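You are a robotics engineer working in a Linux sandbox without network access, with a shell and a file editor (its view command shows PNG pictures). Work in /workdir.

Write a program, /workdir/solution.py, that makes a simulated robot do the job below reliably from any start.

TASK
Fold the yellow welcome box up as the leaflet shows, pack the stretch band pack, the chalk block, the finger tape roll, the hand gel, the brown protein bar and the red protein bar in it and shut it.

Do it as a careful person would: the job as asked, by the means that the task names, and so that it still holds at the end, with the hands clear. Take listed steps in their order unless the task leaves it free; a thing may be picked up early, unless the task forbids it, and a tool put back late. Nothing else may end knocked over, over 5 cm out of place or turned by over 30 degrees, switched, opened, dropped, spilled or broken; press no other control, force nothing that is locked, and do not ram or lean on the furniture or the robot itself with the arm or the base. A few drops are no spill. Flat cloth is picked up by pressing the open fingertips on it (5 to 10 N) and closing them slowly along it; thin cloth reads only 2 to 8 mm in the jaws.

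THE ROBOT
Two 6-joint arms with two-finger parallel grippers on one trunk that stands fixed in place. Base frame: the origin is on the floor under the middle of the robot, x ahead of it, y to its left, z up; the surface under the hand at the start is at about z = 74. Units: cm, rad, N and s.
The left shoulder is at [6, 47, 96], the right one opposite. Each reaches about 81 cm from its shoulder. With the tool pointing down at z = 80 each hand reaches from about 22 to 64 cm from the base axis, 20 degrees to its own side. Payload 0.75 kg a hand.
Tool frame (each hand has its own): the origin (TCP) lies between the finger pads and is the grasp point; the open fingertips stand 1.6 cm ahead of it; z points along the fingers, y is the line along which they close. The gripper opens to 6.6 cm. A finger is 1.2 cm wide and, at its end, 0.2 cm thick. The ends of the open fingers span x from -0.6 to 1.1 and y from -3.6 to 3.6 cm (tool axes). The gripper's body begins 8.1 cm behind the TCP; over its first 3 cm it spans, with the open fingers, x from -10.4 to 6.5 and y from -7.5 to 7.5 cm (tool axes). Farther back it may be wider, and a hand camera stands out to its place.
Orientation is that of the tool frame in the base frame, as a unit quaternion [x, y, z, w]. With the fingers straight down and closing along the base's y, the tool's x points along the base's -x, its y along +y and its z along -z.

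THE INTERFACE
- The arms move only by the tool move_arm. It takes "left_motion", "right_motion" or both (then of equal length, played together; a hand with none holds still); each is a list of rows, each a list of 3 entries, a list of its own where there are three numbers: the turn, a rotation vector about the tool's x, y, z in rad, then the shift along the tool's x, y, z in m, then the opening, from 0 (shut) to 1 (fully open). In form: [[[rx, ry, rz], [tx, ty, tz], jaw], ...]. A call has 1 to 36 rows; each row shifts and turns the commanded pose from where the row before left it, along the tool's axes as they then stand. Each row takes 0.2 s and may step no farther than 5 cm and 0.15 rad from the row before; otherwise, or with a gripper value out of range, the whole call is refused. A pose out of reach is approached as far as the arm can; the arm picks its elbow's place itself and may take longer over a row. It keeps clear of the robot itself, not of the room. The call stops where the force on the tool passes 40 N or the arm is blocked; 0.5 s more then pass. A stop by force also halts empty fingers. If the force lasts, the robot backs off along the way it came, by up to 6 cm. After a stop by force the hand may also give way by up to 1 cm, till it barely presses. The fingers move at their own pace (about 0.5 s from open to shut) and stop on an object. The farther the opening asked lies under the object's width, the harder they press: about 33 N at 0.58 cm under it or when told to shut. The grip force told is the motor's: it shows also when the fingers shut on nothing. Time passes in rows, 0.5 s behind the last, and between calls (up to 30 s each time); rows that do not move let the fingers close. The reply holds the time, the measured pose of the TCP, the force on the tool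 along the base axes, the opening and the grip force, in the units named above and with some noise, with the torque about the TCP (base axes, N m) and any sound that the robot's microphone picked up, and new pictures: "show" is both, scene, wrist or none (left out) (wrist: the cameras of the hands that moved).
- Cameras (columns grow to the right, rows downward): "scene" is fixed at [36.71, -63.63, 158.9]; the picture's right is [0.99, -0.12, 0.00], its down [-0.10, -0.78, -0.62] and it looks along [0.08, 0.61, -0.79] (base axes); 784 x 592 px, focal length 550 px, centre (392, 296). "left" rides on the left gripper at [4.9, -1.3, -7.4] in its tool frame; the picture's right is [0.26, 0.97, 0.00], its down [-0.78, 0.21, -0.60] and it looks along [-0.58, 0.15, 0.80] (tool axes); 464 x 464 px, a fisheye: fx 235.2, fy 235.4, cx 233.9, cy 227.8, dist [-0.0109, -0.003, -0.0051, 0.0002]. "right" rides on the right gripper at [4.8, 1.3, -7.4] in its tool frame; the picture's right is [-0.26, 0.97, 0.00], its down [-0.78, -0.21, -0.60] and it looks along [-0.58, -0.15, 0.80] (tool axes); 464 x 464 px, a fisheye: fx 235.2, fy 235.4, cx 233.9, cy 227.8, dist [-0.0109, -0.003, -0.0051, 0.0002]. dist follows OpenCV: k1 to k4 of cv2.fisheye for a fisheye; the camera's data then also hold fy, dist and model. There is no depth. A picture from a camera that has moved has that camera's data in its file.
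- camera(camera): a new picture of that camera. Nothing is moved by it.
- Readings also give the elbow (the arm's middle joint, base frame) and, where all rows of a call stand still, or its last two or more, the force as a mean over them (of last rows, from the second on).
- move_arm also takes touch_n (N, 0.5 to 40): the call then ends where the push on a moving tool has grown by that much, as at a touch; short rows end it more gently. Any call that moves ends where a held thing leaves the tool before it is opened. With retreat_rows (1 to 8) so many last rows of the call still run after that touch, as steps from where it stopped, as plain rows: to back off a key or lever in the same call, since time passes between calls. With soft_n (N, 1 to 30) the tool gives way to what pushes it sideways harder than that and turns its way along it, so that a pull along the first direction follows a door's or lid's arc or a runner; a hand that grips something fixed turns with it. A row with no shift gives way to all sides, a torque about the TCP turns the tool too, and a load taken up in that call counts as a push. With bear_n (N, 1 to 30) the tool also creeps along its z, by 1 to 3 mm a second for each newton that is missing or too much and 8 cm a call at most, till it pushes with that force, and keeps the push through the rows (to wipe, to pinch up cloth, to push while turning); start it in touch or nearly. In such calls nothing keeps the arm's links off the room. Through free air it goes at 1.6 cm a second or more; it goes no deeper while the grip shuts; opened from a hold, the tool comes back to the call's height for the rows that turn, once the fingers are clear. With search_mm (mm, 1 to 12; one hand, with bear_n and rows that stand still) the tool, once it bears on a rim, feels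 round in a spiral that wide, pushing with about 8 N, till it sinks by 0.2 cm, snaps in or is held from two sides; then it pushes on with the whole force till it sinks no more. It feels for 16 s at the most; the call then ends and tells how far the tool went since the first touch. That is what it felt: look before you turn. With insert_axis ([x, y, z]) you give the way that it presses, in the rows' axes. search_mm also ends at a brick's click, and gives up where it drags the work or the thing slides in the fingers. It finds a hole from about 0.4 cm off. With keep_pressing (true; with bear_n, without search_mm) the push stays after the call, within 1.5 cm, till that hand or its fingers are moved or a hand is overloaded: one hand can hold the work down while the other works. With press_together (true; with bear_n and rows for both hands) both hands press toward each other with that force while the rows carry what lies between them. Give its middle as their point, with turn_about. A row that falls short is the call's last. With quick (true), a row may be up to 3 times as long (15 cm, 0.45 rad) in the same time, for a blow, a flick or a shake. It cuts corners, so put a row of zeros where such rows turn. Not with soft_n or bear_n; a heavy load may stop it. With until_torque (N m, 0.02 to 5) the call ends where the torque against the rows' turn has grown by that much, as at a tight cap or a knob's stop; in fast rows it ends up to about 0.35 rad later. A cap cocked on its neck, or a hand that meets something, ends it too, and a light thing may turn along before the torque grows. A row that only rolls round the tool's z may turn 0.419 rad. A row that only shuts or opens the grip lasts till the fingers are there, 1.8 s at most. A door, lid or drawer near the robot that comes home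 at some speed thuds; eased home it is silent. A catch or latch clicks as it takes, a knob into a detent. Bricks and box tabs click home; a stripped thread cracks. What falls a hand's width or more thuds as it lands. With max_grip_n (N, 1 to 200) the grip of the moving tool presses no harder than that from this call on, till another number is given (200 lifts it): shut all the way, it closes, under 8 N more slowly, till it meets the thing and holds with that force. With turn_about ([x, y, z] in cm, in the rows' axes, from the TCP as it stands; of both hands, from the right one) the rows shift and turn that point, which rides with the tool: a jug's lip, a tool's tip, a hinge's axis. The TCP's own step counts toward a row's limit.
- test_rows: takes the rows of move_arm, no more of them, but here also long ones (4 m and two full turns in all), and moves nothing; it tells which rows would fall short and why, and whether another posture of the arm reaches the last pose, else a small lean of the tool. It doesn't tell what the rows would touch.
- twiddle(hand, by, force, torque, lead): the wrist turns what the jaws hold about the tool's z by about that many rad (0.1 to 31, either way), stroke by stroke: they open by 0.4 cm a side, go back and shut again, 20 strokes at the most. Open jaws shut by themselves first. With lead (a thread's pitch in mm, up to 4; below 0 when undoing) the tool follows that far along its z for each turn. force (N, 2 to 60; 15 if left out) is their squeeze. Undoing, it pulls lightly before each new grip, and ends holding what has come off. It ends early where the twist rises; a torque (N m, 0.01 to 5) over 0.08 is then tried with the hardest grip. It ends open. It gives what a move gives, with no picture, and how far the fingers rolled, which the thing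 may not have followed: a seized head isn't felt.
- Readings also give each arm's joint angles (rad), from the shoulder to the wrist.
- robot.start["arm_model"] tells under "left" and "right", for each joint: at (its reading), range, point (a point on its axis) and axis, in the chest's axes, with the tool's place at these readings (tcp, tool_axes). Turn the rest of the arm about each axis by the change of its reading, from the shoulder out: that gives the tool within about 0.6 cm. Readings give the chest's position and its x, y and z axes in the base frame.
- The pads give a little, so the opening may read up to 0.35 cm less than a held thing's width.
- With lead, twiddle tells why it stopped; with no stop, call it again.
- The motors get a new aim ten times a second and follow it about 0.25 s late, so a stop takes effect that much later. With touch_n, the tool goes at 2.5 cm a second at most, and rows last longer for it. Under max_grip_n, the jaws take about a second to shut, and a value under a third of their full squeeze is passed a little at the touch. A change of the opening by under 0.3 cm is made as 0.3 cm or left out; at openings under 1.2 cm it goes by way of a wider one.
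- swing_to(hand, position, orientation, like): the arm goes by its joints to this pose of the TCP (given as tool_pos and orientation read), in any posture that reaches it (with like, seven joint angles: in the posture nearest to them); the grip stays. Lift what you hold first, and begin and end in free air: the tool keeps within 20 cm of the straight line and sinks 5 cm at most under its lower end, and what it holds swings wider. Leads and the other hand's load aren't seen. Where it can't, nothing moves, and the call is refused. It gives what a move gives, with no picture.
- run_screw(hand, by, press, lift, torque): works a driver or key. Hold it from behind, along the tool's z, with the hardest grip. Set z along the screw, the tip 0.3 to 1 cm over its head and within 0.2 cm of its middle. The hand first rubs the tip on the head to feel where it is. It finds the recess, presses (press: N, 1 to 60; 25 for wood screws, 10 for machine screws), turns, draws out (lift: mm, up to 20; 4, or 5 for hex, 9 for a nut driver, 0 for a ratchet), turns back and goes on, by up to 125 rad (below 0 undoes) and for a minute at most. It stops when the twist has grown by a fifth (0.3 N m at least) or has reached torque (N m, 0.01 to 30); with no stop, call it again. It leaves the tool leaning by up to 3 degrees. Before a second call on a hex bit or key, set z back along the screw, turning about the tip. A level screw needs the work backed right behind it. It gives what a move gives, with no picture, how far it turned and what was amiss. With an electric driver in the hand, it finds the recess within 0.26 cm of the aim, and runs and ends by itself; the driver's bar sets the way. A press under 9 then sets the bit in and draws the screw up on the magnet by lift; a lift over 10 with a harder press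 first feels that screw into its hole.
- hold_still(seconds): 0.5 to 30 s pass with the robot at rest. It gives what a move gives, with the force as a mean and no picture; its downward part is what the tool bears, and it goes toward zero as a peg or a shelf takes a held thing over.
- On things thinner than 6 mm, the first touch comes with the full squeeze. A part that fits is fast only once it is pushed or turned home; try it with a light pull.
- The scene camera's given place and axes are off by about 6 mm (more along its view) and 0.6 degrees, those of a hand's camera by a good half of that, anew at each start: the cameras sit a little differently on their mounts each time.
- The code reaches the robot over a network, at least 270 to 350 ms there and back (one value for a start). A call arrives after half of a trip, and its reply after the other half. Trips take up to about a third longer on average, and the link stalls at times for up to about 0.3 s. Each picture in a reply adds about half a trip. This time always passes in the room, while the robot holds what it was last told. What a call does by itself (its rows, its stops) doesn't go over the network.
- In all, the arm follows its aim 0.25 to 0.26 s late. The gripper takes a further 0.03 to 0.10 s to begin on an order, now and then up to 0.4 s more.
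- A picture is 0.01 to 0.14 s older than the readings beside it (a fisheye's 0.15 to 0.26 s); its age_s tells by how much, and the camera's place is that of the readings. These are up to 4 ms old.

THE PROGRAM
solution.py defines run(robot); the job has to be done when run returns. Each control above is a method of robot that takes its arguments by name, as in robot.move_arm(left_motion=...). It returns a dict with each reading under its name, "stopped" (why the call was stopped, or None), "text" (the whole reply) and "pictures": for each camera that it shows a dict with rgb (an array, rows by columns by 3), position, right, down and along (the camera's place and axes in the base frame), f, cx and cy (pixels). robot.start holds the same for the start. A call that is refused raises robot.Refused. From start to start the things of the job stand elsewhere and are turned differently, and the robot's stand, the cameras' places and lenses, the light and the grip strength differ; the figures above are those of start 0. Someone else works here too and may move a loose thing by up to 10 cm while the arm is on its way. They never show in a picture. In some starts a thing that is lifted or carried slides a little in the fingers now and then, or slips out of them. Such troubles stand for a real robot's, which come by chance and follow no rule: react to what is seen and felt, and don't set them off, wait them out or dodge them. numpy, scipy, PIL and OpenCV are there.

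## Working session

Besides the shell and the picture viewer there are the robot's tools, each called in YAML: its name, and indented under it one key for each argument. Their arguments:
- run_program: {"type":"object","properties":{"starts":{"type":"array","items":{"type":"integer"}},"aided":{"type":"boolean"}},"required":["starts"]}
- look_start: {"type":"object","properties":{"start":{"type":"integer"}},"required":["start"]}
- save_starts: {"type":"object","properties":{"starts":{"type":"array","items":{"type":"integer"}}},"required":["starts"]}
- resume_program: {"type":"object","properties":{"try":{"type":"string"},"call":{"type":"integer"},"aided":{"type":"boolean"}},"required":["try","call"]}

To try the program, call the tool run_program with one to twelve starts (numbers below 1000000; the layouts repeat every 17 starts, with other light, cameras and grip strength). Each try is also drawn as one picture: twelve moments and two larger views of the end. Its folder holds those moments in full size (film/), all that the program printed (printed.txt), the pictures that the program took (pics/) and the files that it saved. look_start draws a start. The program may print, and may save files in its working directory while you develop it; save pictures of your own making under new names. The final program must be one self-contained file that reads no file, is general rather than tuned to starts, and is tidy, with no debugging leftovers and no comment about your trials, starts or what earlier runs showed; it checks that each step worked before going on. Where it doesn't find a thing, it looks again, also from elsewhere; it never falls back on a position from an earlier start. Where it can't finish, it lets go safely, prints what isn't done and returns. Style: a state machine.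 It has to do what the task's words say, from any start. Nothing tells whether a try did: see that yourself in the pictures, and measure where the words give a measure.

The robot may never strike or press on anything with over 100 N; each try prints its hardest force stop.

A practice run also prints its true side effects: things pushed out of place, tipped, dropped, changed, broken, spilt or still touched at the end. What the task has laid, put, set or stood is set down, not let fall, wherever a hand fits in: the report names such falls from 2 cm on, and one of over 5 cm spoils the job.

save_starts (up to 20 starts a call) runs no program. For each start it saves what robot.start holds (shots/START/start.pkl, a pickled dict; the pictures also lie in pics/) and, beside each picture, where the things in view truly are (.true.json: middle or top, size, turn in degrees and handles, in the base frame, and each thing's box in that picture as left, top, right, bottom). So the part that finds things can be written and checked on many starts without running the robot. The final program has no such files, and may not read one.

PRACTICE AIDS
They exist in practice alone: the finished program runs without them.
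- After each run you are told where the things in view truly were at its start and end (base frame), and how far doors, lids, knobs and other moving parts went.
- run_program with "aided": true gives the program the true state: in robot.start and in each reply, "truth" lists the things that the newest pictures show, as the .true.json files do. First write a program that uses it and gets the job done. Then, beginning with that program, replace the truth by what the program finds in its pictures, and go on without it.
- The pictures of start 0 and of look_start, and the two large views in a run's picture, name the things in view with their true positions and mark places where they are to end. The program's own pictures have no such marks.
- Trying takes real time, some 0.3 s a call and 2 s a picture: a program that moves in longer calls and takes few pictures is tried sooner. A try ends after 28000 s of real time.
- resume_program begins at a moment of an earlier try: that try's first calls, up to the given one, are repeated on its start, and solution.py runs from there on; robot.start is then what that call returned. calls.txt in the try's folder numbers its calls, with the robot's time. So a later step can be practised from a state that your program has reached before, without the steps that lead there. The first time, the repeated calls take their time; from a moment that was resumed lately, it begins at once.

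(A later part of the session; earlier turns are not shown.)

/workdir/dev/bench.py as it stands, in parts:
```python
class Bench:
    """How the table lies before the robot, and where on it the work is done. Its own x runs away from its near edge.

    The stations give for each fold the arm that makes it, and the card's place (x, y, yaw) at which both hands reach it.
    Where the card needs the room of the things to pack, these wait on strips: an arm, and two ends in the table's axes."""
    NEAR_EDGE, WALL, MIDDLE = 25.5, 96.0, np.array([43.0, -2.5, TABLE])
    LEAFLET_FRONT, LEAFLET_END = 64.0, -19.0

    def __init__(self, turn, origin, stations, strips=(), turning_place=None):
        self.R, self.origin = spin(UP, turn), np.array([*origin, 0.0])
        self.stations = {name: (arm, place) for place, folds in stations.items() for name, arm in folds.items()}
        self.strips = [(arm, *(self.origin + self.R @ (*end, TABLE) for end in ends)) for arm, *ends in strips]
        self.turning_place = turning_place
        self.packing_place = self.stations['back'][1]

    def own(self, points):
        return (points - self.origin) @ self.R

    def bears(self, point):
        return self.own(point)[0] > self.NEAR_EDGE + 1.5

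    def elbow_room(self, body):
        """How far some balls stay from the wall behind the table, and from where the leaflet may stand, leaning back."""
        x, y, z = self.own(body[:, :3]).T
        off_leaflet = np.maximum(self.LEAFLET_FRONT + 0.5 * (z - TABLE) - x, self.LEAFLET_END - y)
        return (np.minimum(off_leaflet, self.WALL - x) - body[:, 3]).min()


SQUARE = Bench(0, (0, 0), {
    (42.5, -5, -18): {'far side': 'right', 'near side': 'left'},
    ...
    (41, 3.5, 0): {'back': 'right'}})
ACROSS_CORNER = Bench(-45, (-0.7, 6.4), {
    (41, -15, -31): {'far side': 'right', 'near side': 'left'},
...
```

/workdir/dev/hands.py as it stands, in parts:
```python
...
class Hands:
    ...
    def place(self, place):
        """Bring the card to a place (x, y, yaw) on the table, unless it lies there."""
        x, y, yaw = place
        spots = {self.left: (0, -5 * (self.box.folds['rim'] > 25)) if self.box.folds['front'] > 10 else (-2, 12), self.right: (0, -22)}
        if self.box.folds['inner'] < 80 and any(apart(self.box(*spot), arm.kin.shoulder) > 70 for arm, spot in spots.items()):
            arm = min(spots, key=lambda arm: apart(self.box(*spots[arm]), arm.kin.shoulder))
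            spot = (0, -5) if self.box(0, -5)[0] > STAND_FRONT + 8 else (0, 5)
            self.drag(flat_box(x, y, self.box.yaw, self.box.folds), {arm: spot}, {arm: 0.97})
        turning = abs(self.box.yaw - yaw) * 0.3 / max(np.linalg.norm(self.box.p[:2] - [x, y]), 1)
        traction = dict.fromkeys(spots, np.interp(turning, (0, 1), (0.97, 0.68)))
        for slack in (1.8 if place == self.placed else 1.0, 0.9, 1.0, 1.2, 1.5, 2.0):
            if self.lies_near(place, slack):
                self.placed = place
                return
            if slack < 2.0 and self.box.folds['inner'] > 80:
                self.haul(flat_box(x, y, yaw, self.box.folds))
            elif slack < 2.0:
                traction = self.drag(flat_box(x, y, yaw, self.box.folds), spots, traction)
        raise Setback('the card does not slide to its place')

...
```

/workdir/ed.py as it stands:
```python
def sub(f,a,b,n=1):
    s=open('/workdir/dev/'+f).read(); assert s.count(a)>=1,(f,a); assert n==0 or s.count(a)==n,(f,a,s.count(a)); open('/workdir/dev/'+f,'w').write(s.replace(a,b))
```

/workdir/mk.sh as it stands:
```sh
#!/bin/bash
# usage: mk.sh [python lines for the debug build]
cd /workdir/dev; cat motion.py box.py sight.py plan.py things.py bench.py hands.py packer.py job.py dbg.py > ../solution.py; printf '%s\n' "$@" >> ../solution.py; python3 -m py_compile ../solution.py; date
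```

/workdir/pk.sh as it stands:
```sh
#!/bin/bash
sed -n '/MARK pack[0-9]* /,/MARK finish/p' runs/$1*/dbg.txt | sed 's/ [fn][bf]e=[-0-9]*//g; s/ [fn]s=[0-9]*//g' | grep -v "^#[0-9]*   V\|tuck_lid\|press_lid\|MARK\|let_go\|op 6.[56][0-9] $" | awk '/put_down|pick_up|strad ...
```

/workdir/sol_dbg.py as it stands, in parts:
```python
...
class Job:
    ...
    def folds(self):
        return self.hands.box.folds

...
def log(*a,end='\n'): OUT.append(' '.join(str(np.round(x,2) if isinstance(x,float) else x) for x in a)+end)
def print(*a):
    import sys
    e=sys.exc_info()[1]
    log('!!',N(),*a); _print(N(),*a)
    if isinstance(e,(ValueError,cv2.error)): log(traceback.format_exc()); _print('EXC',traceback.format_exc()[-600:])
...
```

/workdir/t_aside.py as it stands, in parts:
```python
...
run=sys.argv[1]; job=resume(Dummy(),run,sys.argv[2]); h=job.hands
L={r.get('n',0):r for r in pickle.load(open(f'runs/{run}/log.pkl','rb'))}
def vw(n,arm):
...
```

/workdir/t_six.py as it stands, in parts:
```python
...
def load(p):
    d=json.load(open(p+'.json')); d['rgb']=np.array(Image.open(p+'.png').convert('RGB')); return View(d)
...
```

```bash
cd /workdir && cat ed.py && python3 - <<'E'
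from ed import sub
sub('bench.py',"""    The stations give for each fold the arm that makes it, and the card's place (x, y, yaw) at which both hands reach it.
""","""    The stations give for each fold the arm that makes it, and the card's place (x, y, yaw) at which both hands reach it.
    The left and the right hand slide the open card with a fingertip each on the drag spots, given in the card's axes.
""")
sub('bench.py',"def __init__(self, turn, origin, stations, strips=(), turning_place=None):","def __init__(self, turn, origin, drag_spots, stations, strips=(), turning_place=None):")
sub('bench.py',"        self.turning_place = turning_place\n","        self.drag_spots, self.turning_place = drag_spots, turning_place\n")
sub('bench.py',"SQUARE = Bench(0, (0, 0), {","SQUARE = Bench(0, (0, 0), [(-2, 12), (0, -22)], {")
sub('bench.py',"ACROSS_CORNER = Bench(-45, (-0.7, 6.4), {","ACROSS_CORNER = Bench(-45, (-0.7, 6.4), [(-6, 12), (7, -17)], {")
sub('hands.py',"""        spots = {self.left: (0, -5 * (self.box.folds['rim'] > 25)) if self.box.folds['front'] > 10 else (-2, 12), self.right: (0, -22)}
""","""        spots = dict(zip(self.rig.arms, self.bench.drag_spots))
        if self.box.folds['front'] > 10:
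            spots[self.left] = (0, -5 * (self.box.folds['rim'] > 25))
""")
E
./mk.sh "RESUME=('118_start6','crease_sides2')" "STOP_AT='crease_lid_flaps'" "TRIES=3"; grep MARK runs/118_start6/dbg.txt
```

```text
def sub(f,a,b,n=1):
    s=open('/workdir/dev/'+f).read(); assert s.count(a)>=1,(f,a); assert n==0 or s.count(a)==n,(f,a,s.count(a)); open('/workdir/dev/'+f,'w').write(s.replace(a,b))
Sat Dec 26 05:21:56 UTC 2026
== MARK clear_bench #51 t=120
== MARK clear_bench2 #80 t=179
== MARK clear_bench3 #101 t=228
== MARK clear_bench4 #121 t=273
== MARK clear_bench5 #142 t=316
== MARK clear_bench6 #163 t=354
== MARK crease_sides #163 t=354
== MARK crease_sides2 #177 t=388
== MARK crease_sides3 #184 t=407
== MARK give_up #188 t=417
```

resume_program:
  try: "118_start6"
  call: 177
  aided: true

```text
start 6: the program ran to its end; ended at 946 s after 213 calls; force stops 1, the hardest at 40 N; side effects: none; picture: runs/119_start6/film.png
truly, at the start (base frame, cm): yellow welcome box middle [27.8, -27.5, 74.1], turned 130.0 degrees; stretch band pack middle [58.0, 0.4, 75.0], turned -52.0 degrees; yellow welcome box inside top [27.7, -27.6, 74.3], turned 130.0 degrees; chalk block middle [53.7, -7.7, 75.1], turned -145.0 degrees; finger tape roll middle [64.0, -9.6, 75.2], turned -128.0 degrees; hand gel middle [52.1, -18.4, 75.0], turned -43.0 degrees; brown protein bar middle [38.8, -1.3, 74.9], turned -34.0 degrees; red protein bar middle [45.5, 1.5, 74.9], turned -38.0 degrees; yellow welcome box left side middle [36.4, -37.7, 74.1], turned to 0.0 degrees (shut 90.0, open 0.0); yellow welcome box left front ear middle [45.0, -30.5, 74.1], turned to -0.0 degrees (shut 90.0, open 0.0); box leaflet middle [59.5, -46.1, 87.3], turned -146.0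 degrees; yellow welcome box left back ear middle [27.8, -45.0, 74.1], turned to 0.0 degrees (shut 90.0, open 0.0); yellow welcome box front wall middle [36.5, -20.1, 74.1], turned to -0.0 degrees (shut 90.0, open 0.0); yellow welcome box right front ear middle [27.8, -10.0, 74.1], turned to -0.0 degrees (shut 90.0, open 0.0); yellow welcome box back wall middle [19.0, -34.8, 74.1], turned to -0.0 degrees (shut 90.0, open 0.0); yellow welcome box wall top middle [38.9, -18.1, 74.1], turned to -0.0 degrees (shut 90.0, open 0.0)
truly, at the end (base frame, cm): yellow welcome box middle [35.5, -14.2, 74.1], turned 133.0 degrees; yellow welcome box inside top [35.4, -14.3, 74.3], turned 133.0 degrees; chalk block middle [39.4, -73.7, 75.1], turned 136.0 degrees; finger tape roll middle [34.4, -69.4, 75.2], turned 159.0 degrees; hand gel middle [29.7, -64.7, 75.0], turned -44.0 degrees; red protein bar middle [52.6, 18.8, 74.9], turned 46.0 degrees; yellow welcome box left lid wing middle [27.4, -38.7, 74.2], turned to 0.2 degrees (shut 90.0, open 0.0); yellow welcome box left back ear middle [34.7, -25.6, 77.0], turned to 88.6 degrees (shut 90.0, open 0.0); yellow welcome box left side middle [42.9, -22.1, 76.9], turned to 88.1 degrees (shut 90.0, open 0.0); yellow welcome box lid middle [19.2, -29.4, 74.1], turned to -0.0 degrees (shut 90.0, open 0.0); yellow welcome box back wall middle [27.2, -22.0, 74.2], turned to 0.0 degrees (shut 90.0, open 0.0); box leaflet middle [59.5, -46.1, 87.3], turned -146.0 degrees; yellow welcome box lid flap middle [11.6, -36.6, 74.2], turned to 0.3 degrees (shut 90.0, open 0.0); yellow welcome box right back ear middle [24.2, -14.3, 76.8], turned to 89.0 degrees (shut 90.0, open 0.0); yellow welcome box left front ear middle [47.0, -14.2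, 77.0], turned to 87.7 degrees (shut 90.0, open 0.0); yellow welcome box right front ear middle [36.5, -2.9, 76.8], turned to 88.6 degrees (shut 90.0, open 0.0)
truly, parts that move: yellow welcome box left side turns from 90 (shut) to 0 (open) degrees: 0 at the start, 0 to 154.9 on the way, 88.1 at the end; yellow welcome box left front ear turns from 90 (shut) to 0 (open) degrees: -0 at the start, -58.1 to 147.9 on the way, 87.7 at the end; yellow welcome box left back ear turns from 90 (shut) to 0 (open) degrees: 0 at the start, -58 to 150.3 on the way, 88.6 at the end; yellow welcome box front wall turns from 90 (shut) to 0 (open) degrees: -0 at the start, -0 to 90.7 on the way, 48.6 at the end; yellow welcome box right front ear turns from 90 (shut) to 0 (open) degrees: -0 at the start, -56.3 to 149.3 on the way, 88.6 at the end; yellow welcome box back wall turns from 90 (shut) to 0 (open) degrees: -0 at the start, -0.1 to 0.2 on the way, 0 at the end; yellow welcome box wall top turns from 90 (shut) to 0 (open) degrees: -0 at the start, -0 to 73.3 on the way, 38.1 at the end; yellow welcome box left lid wing turns from 90 (shut) to 0 (open) degrees: 0 at the start, 0 to 0.3 on the way, 0.2 at the end
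#302 turn_ears: the jaws miss the near front ear
#357 STOP stopped in row 7 (left hand): the force on the tool passed its limit at 40 N (the readings are from after the stop); the commanded
#366 roll_front: the front wall springs open again
#381 roll_front: a place is out of reach
#387 roll_front: a place is out of reach
#389 Not done: the box is not folded up; the stretch band pack is not packed; the chalk block is not packed; the finger tape roll is not packed; the hand gel is not packed; the brown protein bar is not packed; the red protein bar is not packed; the lid is not shut
```

```bash
cd /workdir && cut -c1-200 runs/119_start6/dbg.txt | sed 's/ [fn][bf]e=[-0-9]*//g' | grep -v 'set_to_work [lr]' | grep -v 'start_flap' | sed -n 1,175p
```

```text
== MARK crease_sides #177 t=388
#177   choose drag [25, -30] [1.68] 0.0s
#179   choose drag [10, -30] [2.12] 0.0s
#181   V [ 40.42 -15.65] -50.2 q 0.98 {} T 40.4 -15.1 -49/0 
#182 drag l d [-0.17  0.12  0.01] F [-8.  9.  2.] op 0.00 r d [0.01 0.11 0.19] F [-2. -2.  2.] op 0.00 
#183 drag l d [-0.14 -0.02  0.07] F [-7.  9. 13.] op 0.00 r d [0.13 0.18 0.2 ] F [-2. -2. 14.] op 0.00 
#184 drag l d [-0.38  0.11  0.16] F [ 8. -6.  6.] op 0.00 r d [ 0.22 -0.06  0.16] F [-6.  0.  5.] op 0.00 
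#185 drag l d [ 0.08 -0.16  0.12] F [ 6. -7. -2.] op 0.00 r d [-0.01  0.08  0.27] F [ 0.  0. -3.] op 0.00 
#187   V [ 40.54 -14.66] -26.5 q 0.98 {} T 40.4 -14.2 -26/0 
#187   choose drag [10, -30] [2.06] 0.0s
#188   choose drag [10, -30] [3.74] 0.0s
#190   V [ 40.48 -14.77] -26.2 q 0.98 {} T 40.4 -14.2 -26/0 
#191 drag l d [-0.02 -0.   -0.12] F [-7.  8.  1.] op 0.00 r d [ 0.09 -0.01  0.17] F [-5. -1.  2.] op 0.00 
#192 drag l d [ 0.13 -0.16  0.08] F [ 2. -2. 13.] op 0.00 r d [0.21 0.02 0.22] F [-2.  0. 17.] op 0.00 
#193 drag l d [-0.25 -0.22  0.09] F [-10.   8.  11.] op 0.00 r d [-0.33 -0.14  0.14] F [8. 1. 7.] op 0.00 
#194 drag l d [ 0.24 -0.01 -0.04] F [  8. -11.  -2.] op 0.00 r d [-0.04  0.16  0.08] F [ 0.  1. -3.] op 0.00 
#196   V [ 40.69 -15.1 ] -32.3 q 0.98 {} T 40.6 -14.6 -31/0 
#196   choose set_to_work [0, 10, 0, 1, 12, 28, 30, 0] [0.87 2.34] 0.3s
#201   V [ 40.84 -15.1 ] -32.3 q 0.98 {} T 40.6 -14.7 -31/0 
#208 fold_flap r d [-0.1  -0.34  0.02] F [ 2. -1.  9.] op 6.55 
#209 fold_flap r d [ 0.44 -0.16  0.65] F [ 3. -3. 14.] op 6.60 
#210 fold_flap r d [ 0.24 -0.04  0.43] F [ 8. -2. 16.] op 6.60 
#212 fold_flap r d [ 0.03 -0.25  0.06] F [-7. -4.  2.] op 6.59 
#215   V [ 40.69 -14.88] -32.9 q 0.84 0.8 {'far side': 92} T 40.4 -14.6 -32/0 fs=91
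== MARK crease_sides2 #215 t=471
#215   choose set_to_work [3, 15, 35, 1, 45, 40, 60, 15] [1.54 1.46] 10.4s
#221   V [ 40.87 -14.37] -33.3 q 0.98 {} T 40.4 -14.5 -32/0 fs=91
#228 fold_flap l d [-0.13  0.25 -0.06] F [-5.  8.  6.] op 6.60 
#229 fold_flap l d [0.17 0.25 0.53] F [-12.  16.  14.] op 6.60 
#230 fold_flap l d [0.33 0.13 0.23] F [-10.  11.  15.] op 6.60 
#232 fold_flap l d [ 0.18  0.01 -0.01] F [ 6. -8. -4.] op 6.60 
#237   V [ 41.08 -14.63] -32.7 q 0.79 0.8 {'near side': 90} T 40.6 -14.7 -31/0 fs=91 ns=92
== MARK crease_sides3 #237 t=540
== MARK turn_ears #237 t=540
#237   choose drag [15, 0] [1.36] 0.0s
#238   choose drag [10, -30] [1.82] 0.0s
#240   V [ 40.67 -15.21] -32.1 q 0.71 0.71 0.38 0.74 0.29 0.72 {} T 40.6 -14.7 -31/0
#241 drag l d [ 0.05  0.22 -0.06] F [-6.  9.  2.] op 0.00 r d [0.25 0.16 0.13] F [-3. -2.  1.] op 0.00 
#242 drag l d [0.14 0.13 0.09] F [ 1. -3. 13.] op 0.00 r d [0.37 0.19 0.26] F [ 0.  0. 12.] op 0.00 
#243 drag l d [-0.01  0.45  0.06] F [  4. -10.   6.] op 0.00 r d [0.15 0.29 0.12] F [-4. -5. 12.] op 0.00 
#244 drag l d [ 0.06 -0.   -0.12] F [ 6. -8. -2.] op 0.00 r d [ 0.08  0.18 -0.09] F [ 1.  0. -4.] op 0.00 
#246   V [ 40.97 -11.62] -30.7 q 0.73 0.73 0.67 0.74 0.72 0.73 {} T 40.7 -11.1 -30/0 fs=91 ns=91
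#246   choose set_to_work [0, 1, 38, 34, -60, 0] [7.5  1.62] 0.5s
#251   V [ 40.97 -11.79] -30.8 q 0.71 0.71 0.65 0.74 0.65 0.74 {} T 40.7 -11.2 -30/0 fs=91 ns=91
#252 turn_ear r d [ 0.25 -0.06  0.2 ] F [1. 1. 2.] op 4.50 
#253 grip_card r d [ 0.04 -0.11  0.03] F [-1.  0.  3.] op 0.22 
#254 turn_ear r d [-0.05  0.35 -0.01] F [-6. -2.  0.] op 0.22 
#256 turn_ear r d [-0.02  0.05 -0.08] F [ 6.  4. -3.] op 2.99 
#258   V [ 40.84 -11.69] -30.8 q 0.9 0.93 {'far back ear': 97} T 40.6 -11.1 -30/0 fs=90 ns=91
== MARK turn_ears2 #258 t=597
#258   choose set_to_work [0, -1, 31, 22, -60, 0] [1.23 1.54] 0.9s
#264   V [ 40.93 -11.66] -30.3 q 0.77 {} T 40.6 -11.2 -30/0 fs=90 ns=91
#265 turn_ear r d [0.08 0.14 0.18] F [-0.  2.  2.] op 4.55 
#266 grip_card r d [0.07 0.03 0.1 ] F [0. 1. 3.] op 0.22 
#267 turn_ear r d [ 0.15 -0.01  0.06] F [-3. -7.  4.] op 0.22 
#269 turn_ear r d [ 0.12 -0.04 -0.17] F [ 3.  5. -3.] op 2.99 
#271   V [ 41.03 -11.73] -30.9 q 0.96 0.92 {'near back ear': 88} T 40.6 -11.1 -30/0 fs=90 ns=90
== MARK turn_ears3 #271 t=638
#271   choose drag [10, 0] [1.75] 0.0s
#273   choose drag [10, -30] [3.74] 0.0s
#275   V [ 40.78 -11.71] -30.4 q 0.91 {} T 40.6 -11.2 -30/0 ns=90
#276 drag l d [0.07 0.15 0.02] F [-6.  8.  1.] op 0.00 r d [ 0.13 -0.01  0.15] F [-4. -2.  2.] op 0.00 
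#277 drag l d [0.11 0.09 0.07] F [-2.  2. 10.] op 0.00 r d [0.3  0.06 0.24] F [-2. -1. 16.] op 0.00 
#278 drag l d [-0.43 -0.12  0.18] F [ 8. -5.  7.] op 0.00 r d [-0.07 -0.11  0.08] F [7. 2. 9.] op 0.00 
#279 drag l d [ 0.05 -0.2  -0.25] F [ 5. -8. -2.] op 0.00 r d [0.01 0.16 0.  ] F [-0.  0. -3.] op 0.00 
#281   V [ 35.13 -14.12] -34.0 q 0.86 {} T 34.9 -13.7 -33/0 fs=90 ns=90
#281   choose set_to_work [0, -1, 12, 16, 0, 0] [1.   0.52] 1.7s
#287   V [ 35.16 -14.14] -33.7 q 0.9 {} T 34.9 -13.7 -33/0 fs=90 ns=90
#288 turn_ear r d [ 0.09 -0.02  0.03] F [0. 2. 3.] op 4.48 
#289 grip_card r d [-0.06 -0.11 -0.42] F [-4. -3.  1.] op 0.22 
#290 turn_ear r d [ 0.09  0.09 -0.41] F [ 8.  8. -6.] op 0.23 
#292 turn_ear r d [-0.12  0.14 -0.06] F [-7. -7.  1.] op 2.99 
#294   V [ 35.05 -14.03] -34.3 q 0.87 0.92 {'far front ear': 88} T 34.7 -13.7 -33/0 fs=88 ns=90
== MARK turn_ears4 #294 t=706
#294   choose set_to_work [5, -1, 25, 40, 30, 15] [1.95 1.55] 4.2s
#300   V [ 34.82 -14.08] -34.2 q 0.97 {} T 34.7 -13.6 -33/0 fs=88 ns=90
#301 turn_ear l d [0.34 0.23 1.44] F [-3. 10. 22.] op 4.58 
#302 grip_card l d [ 1.01 -0.01  1.46] F [-1.  8. 17.] op 0.00 
!! #302 turn_ears: the jaws miss the near front ear
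#306   V [ 35.01 -13.74] -34.4 q 0.91 0.92 {'near front ear': 0} T 34.8 -13.6 -33/0 fs=88 ns=92
== MARK turn_ears5 #306 t=741
#306   choose drag [10, 0] [1.74] 0.0s
#307   choose drag [10, -30] [2.8] 0.0s
#309   V [ 34.81 -13.99] -33.9 q 1.0 {} T 34.8 -13.6 -33/0 ns=92
#310 drag l d [-0.03  0.2   0.14] F [-5.  8.  2.] op 0.00 r d [ 0.18 -0.09  0.27] F [-3. -3.  3.] op 0.00 
#311 drag l d [0.02 0.14 0.1 ] F [-5.  7. 12.] op 0.00 r d [ 0.41 -0.03  0.2 ] F [-2. -2. 20.] op 0.00 
#312 drag l d [0.17 0.21 0.1 ] F [-9.  8. 12.] op 0.00 r d [ 0.45 -0.    0.11] F [-7. -1. 11.] op 0.00 
#313 drag l d [ 0.21  0.17 -0.03] F [ 6. -8. -2.] op 0.00 r d [ 0.17  0.08 -0.08] F [ 1. -1. -4.] op 0.00 
#315   V [ 36.37 -14.29] -35.4 q 0.95 {} T 36.1 -13.8 -34/0 ns=92
#315   choose set_to_work [5, -1, 25, 40, 30, 15] [1.33 1.52] 4.3s
#320   V [ 36.33 -14.33] -35.0 q 0.87 {} T 36.1 -13.8 -34/0 fs=88 ns=92
#321 turn_ear l d [-0.1  -0.02  0.1 ] F [-1.  1.  2.] op 4.49 
#322 grip_card l d [-0.24  0.15 -0.31] F [-1.  3.  3.] op 0.22 
#323 turn_ear l d [ 0.02  0.23 -0.24] F [ 5. -8. -4.] op 0.22 
#325 turn_ear l d [-0.04 -0.09 -0.15] F [  6. -12.  -2.] op 3.00 
#327   V [ 36.2  -14.01] -35.2 q 0.99 0.99 {'near front ear': 88} T 36.1 -13.8 -34/0 fs=88 ns=89
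== MARK turn_ears6 #327 t=802
== MARK raise_front #327 t=802
#327   choose set_to_work [0, 20, 25, 1, 25, 28, 60, 15] [1.96 1.83] 3.5s
#333   V [ 35.79 -13.4 ] -35.6 q 0.94 {} T 36.2 -13.6 -34/0 fs=88 ns=89
#340 fold_flap l d [ 0.03  0.46 -0.04] F [-7.  9. 11.] op 6.58 
#341 fold_flap l d [-0.26 -0.03  0.07] F [-4. 12.  2.] op 6.60 
#342 fold_flap l d [ 0.05 -0.05  0.07] F [ 6. -8. -2.] op 6.60 
#345   V [ 36.37 -13.64] -35.3 q 1.0 1.0 {'front': 43} T 36.2 -13.6 -34/0 front=44 inner=7 ns=89 rim=7
== MARK roll_front #345 t=845
#345   choose set_to_work [-2, 20, 25, 22, 60, 15] [2.11 1.57] 1.8s
#351   V [ 36.14 -12.94] -35.8 q 0.96 {} T 36.3 -13.5 -34/0 fs=88 inner=6 ns=89 rim=7
#352 roll_front l d [-0.15 -0.   -0.19] F [-6.  6.  2.] op 0.00 
#354 roll_front l d [0.78 0.91 1.09] F [-10.  22.  26.] op 2.06 
#356 roll_front l d [ 1.43 -0.38  3.84] F [-4. 10. 33.] op 2.74 
!! #357 STOP stopped in row 7 (left hand): the force on the tool passed its limit at 40 N (the readings are from after the stop); the commanded
#357 clamp_front l d [0. 0. 0.] F [1. 1. 2.] op 2.81 
#358 clamp_front l d [-0.1  -0.08  0.11] F [ 0. -1.  1.] op 0.00 
#359 clamp_front l d [ 0.34  2.28 -2.66] F [ 5. -3. 14.] op 0.00 
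#360 clamp_front l d [ 0.08  2.13 -2.77] F [-1.  4.  4.] op 0.00 
#361 clamp_front l d [-0.06  1.63 -2.28] F [-1.  4.  3.] op 0.00 
#362 clamp_front l d [ 0.07  0.53 -0.85] F [ 1. -0. -1.] op 6.59 
#366   V [ 31.43 -22.98] -52.8 q 0.02 0.0 0.0 0.0 0.0 0.0 0.0 0.0 0.19 0.0 0.6 0.74 0.61 0.59 0.13 0.04 0.68 0.71 0.66 0.71 0.64 0.69 0.67 0.71 {'front': 75, 'inner': 90} T 33.7 -22.7 -49/11 fs
!! #366 roll_front: the front wall springs open again
#372   V [ 30.96 -23.78] -51.9 q 0.66 0.57 0.65 0.29 0.49 0.45 0.88 0.86 {'front': 50, 'inner': 18} T 30.6 -23.5 -50/0 fs=88 front=52 inner=7 ns=92 rim=39
== MARK roll_front2 #372 t=905
#372   choose drag [15, 0] [1.55] 0.0s
#375   V [ 30.82 -23.89] -51.1 q 0.95 {} T 30.6 -23.5 -50/0 fs=88 front=52 inner=7 ns=92 rim=39
#376 drag r d [ 0.07 -0.04  0.1 ] F [-4. -3.  2.] op 0.00 
#377 drag r d [0.2  0.13 0.28] F [-3. -3. 14.] op 0.00 
#378 drag r d [0.06 0.25 0.18] F [-4. -8. 11.] op 0.00 
#379 drag r d [-0.15  0.11 -0.12] F [ 4.  5. -1.] op 0.00 
#381   V [ 35.76 -14.55] -48.4 q 0.85 {} T 35.5 -14.2 -47/0 fs=88 inner=6 ns=92 nw=1
!! #381 roll_front: a place is out of reach
#385   V [ 35.79 -14.21] -48.2 q 0.92 0.96 0.78 0.54 0.54 0.65 0.92 0.96 {'front': 50, 'inner': 18} T 35.5 -14.2 -47/0 fs=88 front=49 inner=6 rim=38
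== MARK roll_front3 #385 t=933
#385   choose drag [35, 30] [-0.49] 0.0s
!! #387 roll_front: a place is out of reach
== MARK give_up #389 t=942
!! #389 Not done: the box is not folded up; the stretch band pack is not packed; the chalk block is not packed; the finger tape roll is not packed; the hand gel is not packed; the brown protein bar is
```

View /workdir/runs/119_start6/film.png

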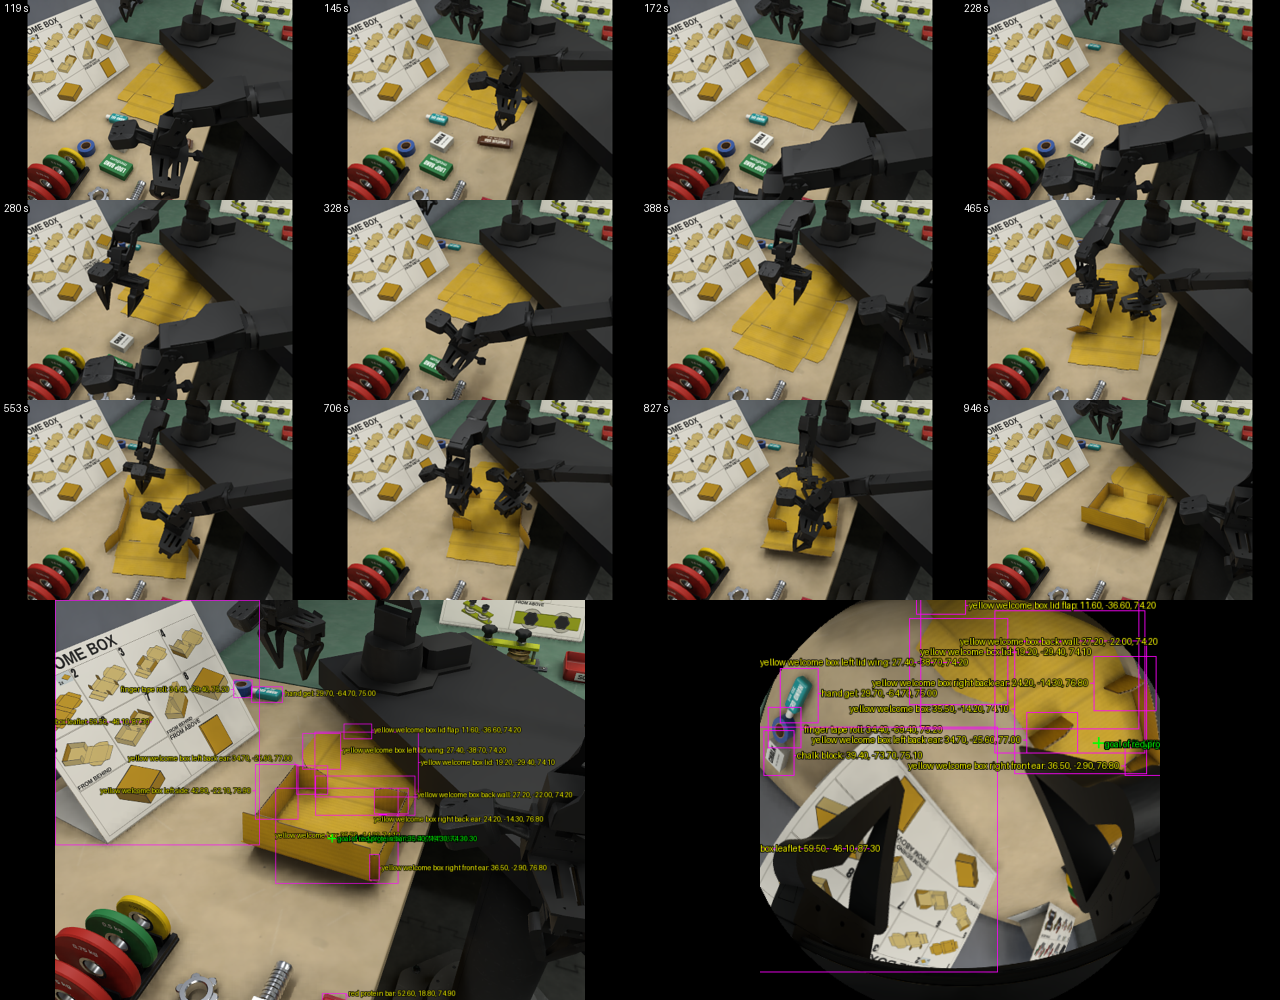

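```bash
cd /workdir && ls runs | grep -E '^1(0[5-9]|10)' | tr '\n' ' '; for r in 110_start156 110_start157 110_start158; do echo $r; cut -c1-200 runs/$r/dbg.txt | sed 's/ [fn][bf]e=[-0-9]*//g' | grep -v 'set_to_work [lr]' | awk '/MARK turn_ears4/{p=1} /MARK lock_front/{p=0} p' | grep -E 'V|roll_front|choose|clamp' | head -16; done; grep -h ' cal ' runs/11[2-8]_start6/dbg.txt runs/110*/dbg.txt | cut -c1-200
```

```text
105_start147 106_start132 107_start152 108_start149 109_start6 110_start155 110_start156 110_start157 110_start158 110_start160 110_start161 110_start162 110_start163 110_start164 110_start165 110_start166 110_start167 110_start156
#146   choose set_to_work [0, 1, 34, 22, 60, 15] [2.35 1.75] 1.4s
#152   V [40.37 -5.01] 11.5 q 0.83 {} T 40.1 -4.8 12/0 fs=90 ns=89
#159   V [40.38 -5.03] 11.4 q 0.94 0.94 {'near front ear': 88} T 40.1 -4.8 12/0 fs=90 ns=90
#159   choose set_to_work [0, 20, 0, 1, 33, 22, 60, 15] [2.7  1.61] 2.9s
#165   V [40.32 -4.94] 11.3 q 0.98 {} T 40.2 -4.7 12/0 fs=90 ns=90
#177   V [40.37 -5.02] 11.5 q 0.96 0.96 {'front': 42} T 40.2 -4.8 12/0 fs=90 front=41 inner=16 rim=4
== MARK roll_front #177 t=500
#177   choose set_to_work [0, 0, 25, 10, 0, 15] [2.59 1.76] 1.4s
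#183   V [40.53 -4.58] 11.3 q 0.95 {} T 40.4 -4.5 12/0 fs=90 inner=15 ns=90 rim=4
#184 roll_front l d [0.1  0.04 0.23] F [-3.  3.  3.] op 0.00 
#186 roll_front l d [0.17 0.14 0.03] F [-3.  6. 13.] op 2.22 
#188 roll_front l d [-0.13  0.32 -0.53] F [ 2. -1.  7.] op 2.69 
#189 clamp_front l d [-0.15 -0.06 -0.28] F [ 3. -6.  7.] op 2.69 
#190 clamp_front l d [0.17 0.22 0.11] F [-3.  3. -1.] op 0.82 
#191 clamp_front l d [-0.01  0.04 -0.05] F [ 4. -5. 12.] op 0.86 
#192 clamp_front l d [-0.05  0.11 -0.13] F [ 1. -1.  8.] op 0.90 
110_start157
#138   choose set_to_work [0, 1, 34, 22, 60, 15] [2.75 1.86] 1.4s
#144   V [40.54 -4.84] 10.3 q 0.91 {} T 39.5 -4.9 10/0 fs=90 ns=91
#151   V [40.5  -4.96] 9.8 q 0.91 0.91 {'near front ear': 88} T 39.4 -4.9 10/0 fs=89 ns=90
#151   choose set_to_work [0, 20, 0, 1, 25, 16, 0, 15] [2.7 1.3] 3.0s
#157   V [40.37 -4.91] 9.9 q 1.0 {} T 39.3 -4.9 10/0 fs=89 ns=90
#169   V [40.37 -5.03] 9.9 q 0.94 0.95 {'front': 42} T 39.4 -5.0 10/0 front=40 inner=16 ns=90 rim=3
== MARK roll_front #169 t=475
#169   choose set_to_work [0, 0, 25, 10, 0, 15] [2.51 1.74] 1.1s
#175   V [40.39 -4.87] 10.1 q 0.9 {} T 39.4 -5.0 10/0 fs=89 inner=16 ns=90 rim=3
#176 roll_front l d [-0.05  0.12  0.09] F [-4.  3.  3.] op 0.00 
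#178 roll_front l d [ 0.08 -0.04  0.03] F [-2.  4. 13.] op 2.24 
#180 roll_front l d [-0.18  0.29 -0.43] F [ 0. -1.  8.] op 2.83 
#181 clamp_front l d [-0.13  0.04 -0.32] F [ 1. -3.  8.] op 2.87 
#182 clamp_front l d [0.25 0.13 0.13] F [-2.  3.  0.] op 0.84 
#183 clamp_front l d [ 0.02  0.06 -0.09] F [-1.  1. 16.] op 0.86 
#184 clamp_front l d [ 0.02  0.06 -0.19] F [-1.  1. 11.] op 0.87 
110_start158
#129   choose set_to_work [0, 1, 33, 10, 60, 15] [1.72 2.04] 1.7s
#135   V [39.91 -5.78] 13.5 q 0.91 {} T 39.9 -6.0 13/0 fs=88 ns=91
#142   V [39.73 -5.96] 12.8 q 0.9 0.9 {'near front ear': 88} T 39.9 -5.9 13/0 fs=88 ns=89
#142   choose set_to_work [0, 20, 0, 1, 33, 22, 60, 15] [2.7  1.85] 2.8s
#148   V [40.  -5.8] 13.2 q 0.99 {} T 39.9 -5.9 13/0 fs=88 ns=89
#161   V [40.01 -5.98] 13.0 q 0.96 0.93 {'front': 40} T 40.0 -6.0 13/0 fs=88 front=42 inner=14 ns=89 rim=4
== MARK roll_front #161 t=460
#161   choose set_to_work [0, 0, 25, 10, 0, 15] [2.29 1.35] 2.5s
#167   V [40.31 -5.74] 13.4 q 0.95 {} T 40.0 -5.9 13/0 fs=88 inner=14 ns=89 rim=4
#168 roll_front l d [-0.04 -0.07  0.27] F [-2.  3.  3.] op 0.00 
#170 roll_front l d [-0.06  0.03  0.04] F [-5.  5. 13.] op 2.18 
#172 roll_front l d [-0.21  0.21 -0.38] F [ 2. -1.  7.] op 2.80 
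#173 clamp_front l d [-0.17  0.1  -0.21] F [ 3. -7.  4.] op 2.80 
#174 clamp_front l d [ 0.39 -0.15  0.56] F [ 1. -2. -2.] op 0.82 
#175 clamp_front l d [-0.21  0.31 -0.49] F [ 5. -7. 11.] op 0.85 
#176 clamp_front l d [-0.32  0.43 -0.48] F [-3.  3.  6.] op 0.88 
#23 cal 12.33 0.97 0.97 0.32 0.62 0.98 0.98 0.95 0.95 0.23 0.21 0.95 0.95 0.95 0.95 0.38 0.71 0.94 0.94 0.98 0.99 0.39 0.72 0.99 0.97 0.99 1.0 0.42 1.0 0.99 0.99 0.99 0.99 0.56 0.34 0.99 0.98 0.98 0.9
#23 cal 14.18 1.0 0.48 1.0 1.0 1.0 1.0 0.97 0.65 0.97 0.97 0.98 0.98 0.91 0.82 0.99 0.91 0.91 0.87 0.99 0.66 0.99 0.99 0.98 0.99 0.99 0.54 0.99 0.99 0.99 0.99 1.0 0.54 1.0 0.53 1.0 1.0 1.0 0.52 1.0 0.
#23 cal 10.98 0.99 0.99 0.99 0.99 0.99 0.99 1.0 1.0 1.0 1.0 1.0 0.99 0.98 0.82 0.98 0.99 0.93 0.81 0.98 0.84 0.93 0.97 0.98 0.97 0.99 0.97 0.95 1.0 0.89 0.98 1.0 1.0 0.99 0.99 0.99 0.99 0.99 1.0 0.98 
#23 cal 13.12 0.99 0.99 0.94 0.99 0.06 0.99 0.98 0.99 0.67 0.98 0.1 0.98 1.0 1.0 0.7 1.0 0.99 1.0 0.99 0.99 0.87 0.99 0.11 0.98 0.99 1.0 0.99 0.99 0.99 1.0 1.0 0.88 1.0 1.0 1.0 1.0 1.0 1.0 1.0 0.98 0.
#23 cal 10.84 0.99 0.69 0.99 0.99 0.99 0.99 0.97 0.92 0.69 0.98 0.89 0.98 0.99 0.83 0.98 0.99 0.91 0.99 1.0 0.97 0.82 0.98 0.97 1.0 1.0 0.99 1.0 0.99 0.98 0.99 0.99 0.49 0.98 0.98 0.99 0.98 0.95 0.46 
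#23 cal 11.93 1.0 0.87 1.0 1.0 1.0 0.85 0.99 0.45 0.99 0.99 0.99 0.99 0.98 0.79 0.9 0.97 0.98 0.89 0.99 0.76 0.99 0.99 0.99 0.81 0.99 0.99 0.94 0.99 0.99 1.0 0.99 0.99 0.99 0.99 0.99 0.99 0.98 1.0 0.9
#23 cal 11.51 0.99 0.99 0.41 0.99 0.99 0.99 1.0 0.99 0.81 1.0 1.0 1.0 0.99 0.96 0.5 0.91 0.99 0.98 1.0 1.0 0.74 0.92 1.0 1.0 0.99 0.99 0.51 0.98 0.99 0.99 0.99 0.99 0.95 0.99 0.99 0.99 0.98 0.98 0.35 
#23 cal 10.29 1.0 0.99 1.0 1.0 0.99 1.0 0.99 0.99 0.99 0.99 0.99 0.99 1.0 0.37 0.78 0.51 1.0 0.66 0.98 0.97 0.87 0.97 0.98 0.84 0.99 0.99 0.46 0.99 0.99 0.99 1.0 1.0 0.75 1.0 1.0 1.0 1.0 1.0 0.75 1.0 
#23 cal 14.32 1.0 1.0 0.34 1.0 1.0 1.0 0.99 0.99 0.28 0.99 0.99 0.99 0.97 0.88 0.78 0.98 0.93 0.71 0.97 0.98 0.07 0.97 0.09 0.98 0.99 0.93 0.99 0.99 0.99 0.99 1.0 1.0 1.0 1.0 1.0 1.0 1.0 1.0 1.0 0.97 
#23 cal 8.75 0.99 0.99 0.98 0.6 0.99 0.99 0.95 0.94 0.81 0.13 0.94 0.94 1.0 1.0 0.82 0.93 1.0 1.0 1.0 1.0 0.8 0.94 1.0 1.0 0.98 0.98 0.98 0.98 0.98 0.98 1.0 1.0 0.99 1.0 0.99 1.0 1.0 0.82 0.86 1.0 0.9
#23 cal 11.0 0.99 0.48 0.99 0.99 0.81 1.0 0.99 0.44 0.98 0.99 0.97 0.98 0.98 0.79 0.98 0.89 0.95 0.98 0.99 0.4 0.97 0.92 0.39 0.95 0.98 0.93 0.97 0.96 0.97 0.98 0.99 0.99 0.98 0.98 0.99 0.99 0.99 0.57
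#23 cal 16.22 0.99 0.37 0.99 0.23 0.99 0.91 0.98 0.45 0.98 0.98 0.98 0.98 0.99 0.17 0.84 1.0 0.8 0.69 0.99 0.97 0.7 0.99 0.97 0.68 0.98 0.99 0.98 0.98 0.89 0.98 1.0 1.0 1.0 1.0 1.0 1.0 1.0 1.0 1.0 1.0
#23 cal 9.72 0.98 0.99 0.98 0.98 0.98 0.98 0.98 0.98 0.95 0.97 0.97 0.97 1.0 0.91 0.93 1.0 0.98 1.0 1.0 0.97 0.85 1.0 1.0 1.0 0.99 0.98 1.0 0.99 0.98 1.0 1.0 1.0 0.99 1.0 0.99 1.0 1.0 0.51 0.99 1.0 0.
```

```bash
cd /workdir && sed -n '/^def calibrate/,/^def /p' dev/sight.py; sed -n '/^def fit_outline/,/^def /p' dev/sight.py; ls runs/119_start6/ runs/119_start6/pics | head -60; grep -n 'set_to_work [lr]' runs/119_start6/dbg.txt | tail -8
```

```text
def calibrate(arms, sightings, box):
    """Joint offsets and camera turns from fits (arm, joint angles, box, covariance) of the blank lying still."""
    spread = np.r_[np.tile(np.radians([0.9, 0.6, 0.6, 2.5, 2.0, 2.5, 0.35, 0.35, 0.35]), 2), 5, 5, 20]
    weights = [np.linalg.cholesky(np.linalg.inv(C / 4 + np.diag([0.06] * 3 + [0.002] * 3) ** 2)).T
               for _, _, _, C in sightings]

    def misses(x):
        x = x * spread
        true = flat_box(box.p[0] + x[18], box.p[1] + x[19], box.yaw + x[20])
        out = [x / spread]
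        for (arm, q, seen, _), weight in zip(sightings, weights):
            own = x[9 * arms.index(arm):][:9]
            (R0, p0), (R1, p1) = arm.kin.forward(q), arm.kin.forward(q + own[:6])
            turn = R0 @ rot(own[6:]).T @ R1.T
            out.append(weight @ np.r_[seen.p - p0 - turn @ (true.p - p1), rotvec(seen.R @ true.R.T @ turn.T)])
        return np.concatenate(out)

    best = least_squares(misses, np.zeros(21), loss='soft_l1')
    if best.cost > 60:
        raise Setback('the pictures of the blank do not agree')
    x = best.x * spread
    for k, arm in enumerate(arms):
        arm.offset, arm.camera_turn = x[9 * k:9 * k + 6], rot(x[9 * k + 6:9 * k + 9])
    return flat_box(box.p[0] + x[18], box.p[1] + x[19], box.yaw + x[20])
def fit_outline(view, box, spread=ON_TABLE, reaches=(40, 30, 22, 15, 10, 7, 5, 4, 4), slack=MappingProxyType({})):
    """Move the box, and bend its folds within their slack in degrees, till its outline lies on the one in the picture.

    Also gives the share of the outline that agrees, and the covariance."""
    prior = np.r_[spread, np.radians(list(slack.values()))]
    moved = np.zeros(len(prior))
    for reach in reaches:
        points, pixels, normal, size, owners = outline_in(view, box)
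        if len(points) < 10:
            return box, 0.0, np.diag(prior ** 2)
        miss, clear = match_outline(view, pixels, normal, reach)
        slope = np.stack([((view.project(points + e * 0.01) - pixels) * normal).sum(1) for e in np.eye(3)], 1) / 0.01
        bends = [np.cross(points - Hinge(box, name).middle, slope) @ Hinge(box, name).axis * np.isin(owners, carried_by(name))
                 for name in slack]
        J, step = np.column_stack([slope, np.cross(points - box.p, slope), *bends]), np.zeros(len(prior))
        for scale in (reach, reach / 2, reach / 4):
            weight = clear * size / (1 + ((miss - J @ step) / scale) ** 2) ** 2 / (8 * scale ** 2)
            H = J.T @ (J * weight[:, None]) + np.diag(prior ** -2)
            step = np.linalg.solve(H, J.T @ (weight * miss) - moved / prior ** 2)
        moved += step
        box = Box(rot(step[3:6]) @ box.R, box.p + step[:3], box.folds)
        box = box.folded({name: box.folds[name] + bend for name, bend in zip(slack, np.degrees(step[6:]))})
    seen = np.abs(view.sample(view.card, (pixels - normal * 5)[None]) * view.sample(view.card, (pixels + normal * 5)[None]))[0] > 0.5
    agree = (clear > 0.3) & (np.abs(miss) < 2.5)
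    return box, (agree & seen).sum() / max(seen.sum(), 10), np.linalg.inv(H)


def silhouette(view, box, names):
runs/119_start6/:
calls.txt
dbg.txt
film
film.png
log.pkl
marks.pkl
pics
printed.txt
solution.py

runs/119_start6/pics:
216_right.json
216_right.png
221_right.json
221_right.png
227_right.json
227_right.png
231_right.json
231_right.png
237_right.json
237_right.png
243_right.json
243_right.png
258_right.json
258_right.png
265_left.json
265_left.png
282_left.json
282_left.png
285_right.json
285_right.png
292_right.json
292_right.png
297_right.json
297_right.png
305_right.json
305_right.png
311_right.json
311_right.png
319_right.json
319_right.png
323_right.json
323_right.png
329_right.json
329_right.png
336_right.json
336_right.png
343_right.json
343_right.png
350_left.json
350_left.png
356_left.json
356_left.png
360_right.json
360_right.png
366_right.json
366_right.png
371_left.json
371_left.png
98:#298 set_to_work r d [0.14 0.14 0.31] F [-4. -4. 32.] op 0.00 
99:#299 set_to_work r d [0.15 0.15 0.32] F [-5. -6. 27.] op 0.00 
115:#318 set_to_work r d [0.12 0.19 0.31] F [-3. -5. 25.] op 0.00 
116:#319 set_to_work r d [0.11 0.19 0.31] F [-2. -1. 26.] op 0.00 
126:#331 set_to_work r d [0.17 0.28 0.32] F [-3. -4. 26.] op 0.00 
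127:#332 set_to_work r d [0.17 0.28 0.31] F [-3. -2. 28.] op 0.00 
141:#349 set_to_work r d [0.2  0.42 0.31] F [-1. -0. 23.] op 0.00 
142:#350 set_to_work r d [0.21 0.42 0.3 ] F [ 3.  1. 29.] op 0.00 
```

```bash
cd /workdir && cat > lp.py <<'E'
import pickle,sys,cv2,numpy as np
run=sys.argv[1]; L={r.get('n',0):r for r in pickle.load(open(f'runs/{run}/log.pkl','rb'))}
ims=[]
for a in sys.argv[2:]:
    n,c=a.split(':'); P=L[int(n)]['pictures']; c={'l':'left','r':'right','s':'scene'}[c]; im=P[c]['rgb'][...,::-1].copy()
    im=cv2.resize(im,None,fx=600/im.shape[0],fy=600/im.shape[0]); cv2.putText(im,a,(5,20),0,0.7,(255,255,255),2); ims.append(im)
rows=[np.hstack(ims[i:i+2]) if len(ims[i:i+2])==2 else np.hstack([ims[i],ims[i]*0]) for i in range(0,len(ims),2)]
w=max(r.shape[1] for r in rows); cv2.imwrite('v/a.png',np.vstack([np.pad(r,((0,0),(0,w-r.shape[1]),(0,0))) for r in rows]))
E
python3 lp.py 119_start6 300:l 320:l 351:l 366:l; python3 - <<'E'
import pickle,numpy as np
np.set_printoptions(precision=2,suppress=True,linewidth=200)
L={r.get('n',0):r for r in pickle.load(open('/workdir/runs/119_start6/log.pkl','rb'))}
for n in (300,301,302,321,352,353,354,355,356,357):
    r=L[n]; print(n,r['time_s'],r['left_tool_pos'],r['left_wrist_force'],r['left_torque'],r['left_joint angles'],'R',r['right_tool_pos'],r['right_wrist_force'])
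E
```

```text
300 726.9 [32.69, 2.91, 84.31] [2.0, -5.1, -1.8] [-0.03, -0.04, -0.06] [1.03, 0.641, 0.0, 1.351, -0.009, 1.079, 1.979] R [31.5, -17.97, 75.72] [-4.3, -6.1, 25.9]
301 728.6 [32.91, 2.61, 81.08] [-2.8, 9.5, 21.8] [0.46, 0.63, -0.23] [1.031, 0.698, 0.0, 1.363, -0.019, 0.998, 1.991] R [31.52, -17.98, 75.71] [-3.6, -4.7, 24.5]
302 731.4 [33.57, 2.36, 81.09] [0.2, 6.6, 14.9] [-0.01, 0.05, -0.06] [1.025, 0.702, 0.0, 1.36, -0.019, 0.977, 1.991] R [31.52, -17.97, 75.72] [-5.2, -5.8, 25.6]
321 776.8 [34.18, 2.13, 79.74] [-0.6, 1.0, 1.9] [0.04, 0.0, -0.09] [1.014, 0.761, 0.0, 1.295, -0.014, 1.014, 1.955] R [32.71, -18.11, 75.71] [-2.3, -1.5, 25.8]
352 861.6 [44.68, 3.48, 79.09] [-5.9, 5.9, 1.9] [-0.03, 0.01, -0.03] [0.679, 0.813, 0.0, 1.365, 0.805, 0.733, -0.44] R [32.69, -16.92, 75.73] [1.3, 2.5, 27.5]
353 869.6 [39.61, -4.15, 82.25] [-5.7, 15.7, 20.8] [-0.19, 0.4, -0.2] [1.044, 0.873, 0.0, 1.025, -0.204, 0.949, 0.503] R [32.7, -16.95, 75.72] [1.2, 2.5, 25.4]
354 870.6 [39.6, -4.21, 82.26] [-9.6, 21.5, 25.5] [-0.17, 0.33, -0.35] [1.045, 0.878, 0.0, 1.016, -0.208, 0.958, 0.503] R [32.7, -16.96, 75.7] [0.8, 1.1, 25.2]
355 873.2 [39.65, -4.52, 82.27] [-3.0, 11.0, 22.1] [-0.12, 0.38, -0.15] [1.047, 0.88, 0.0, 1.014, -0.209, 0.944, 0.51] R [31.93, -20.63, 88.61] [-0.8, -0.4, -3.7]
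356 874.8 [39.94, -5.91, 82.05] [-3.6, 9.7, 32.7] [-0.21, 0.73, -0.09] [1.052, 0.904, 0.0, 0.986, -0.208, 0.897, 0.527] R [31.98, -20.65, 88.77] [1.6, 1.1, -1.8]
357 876.8 [40.2, -6.42, 81.98] [0.7, 1.2, 2.3] [-0.26, 0.16, 0.0] [1.052, 0.908, 0.0, 0.991, -0.215, 0.857, 0.539] R [32.01, -20.65, 88.79] [1.3, 1.2, 0.8]
```

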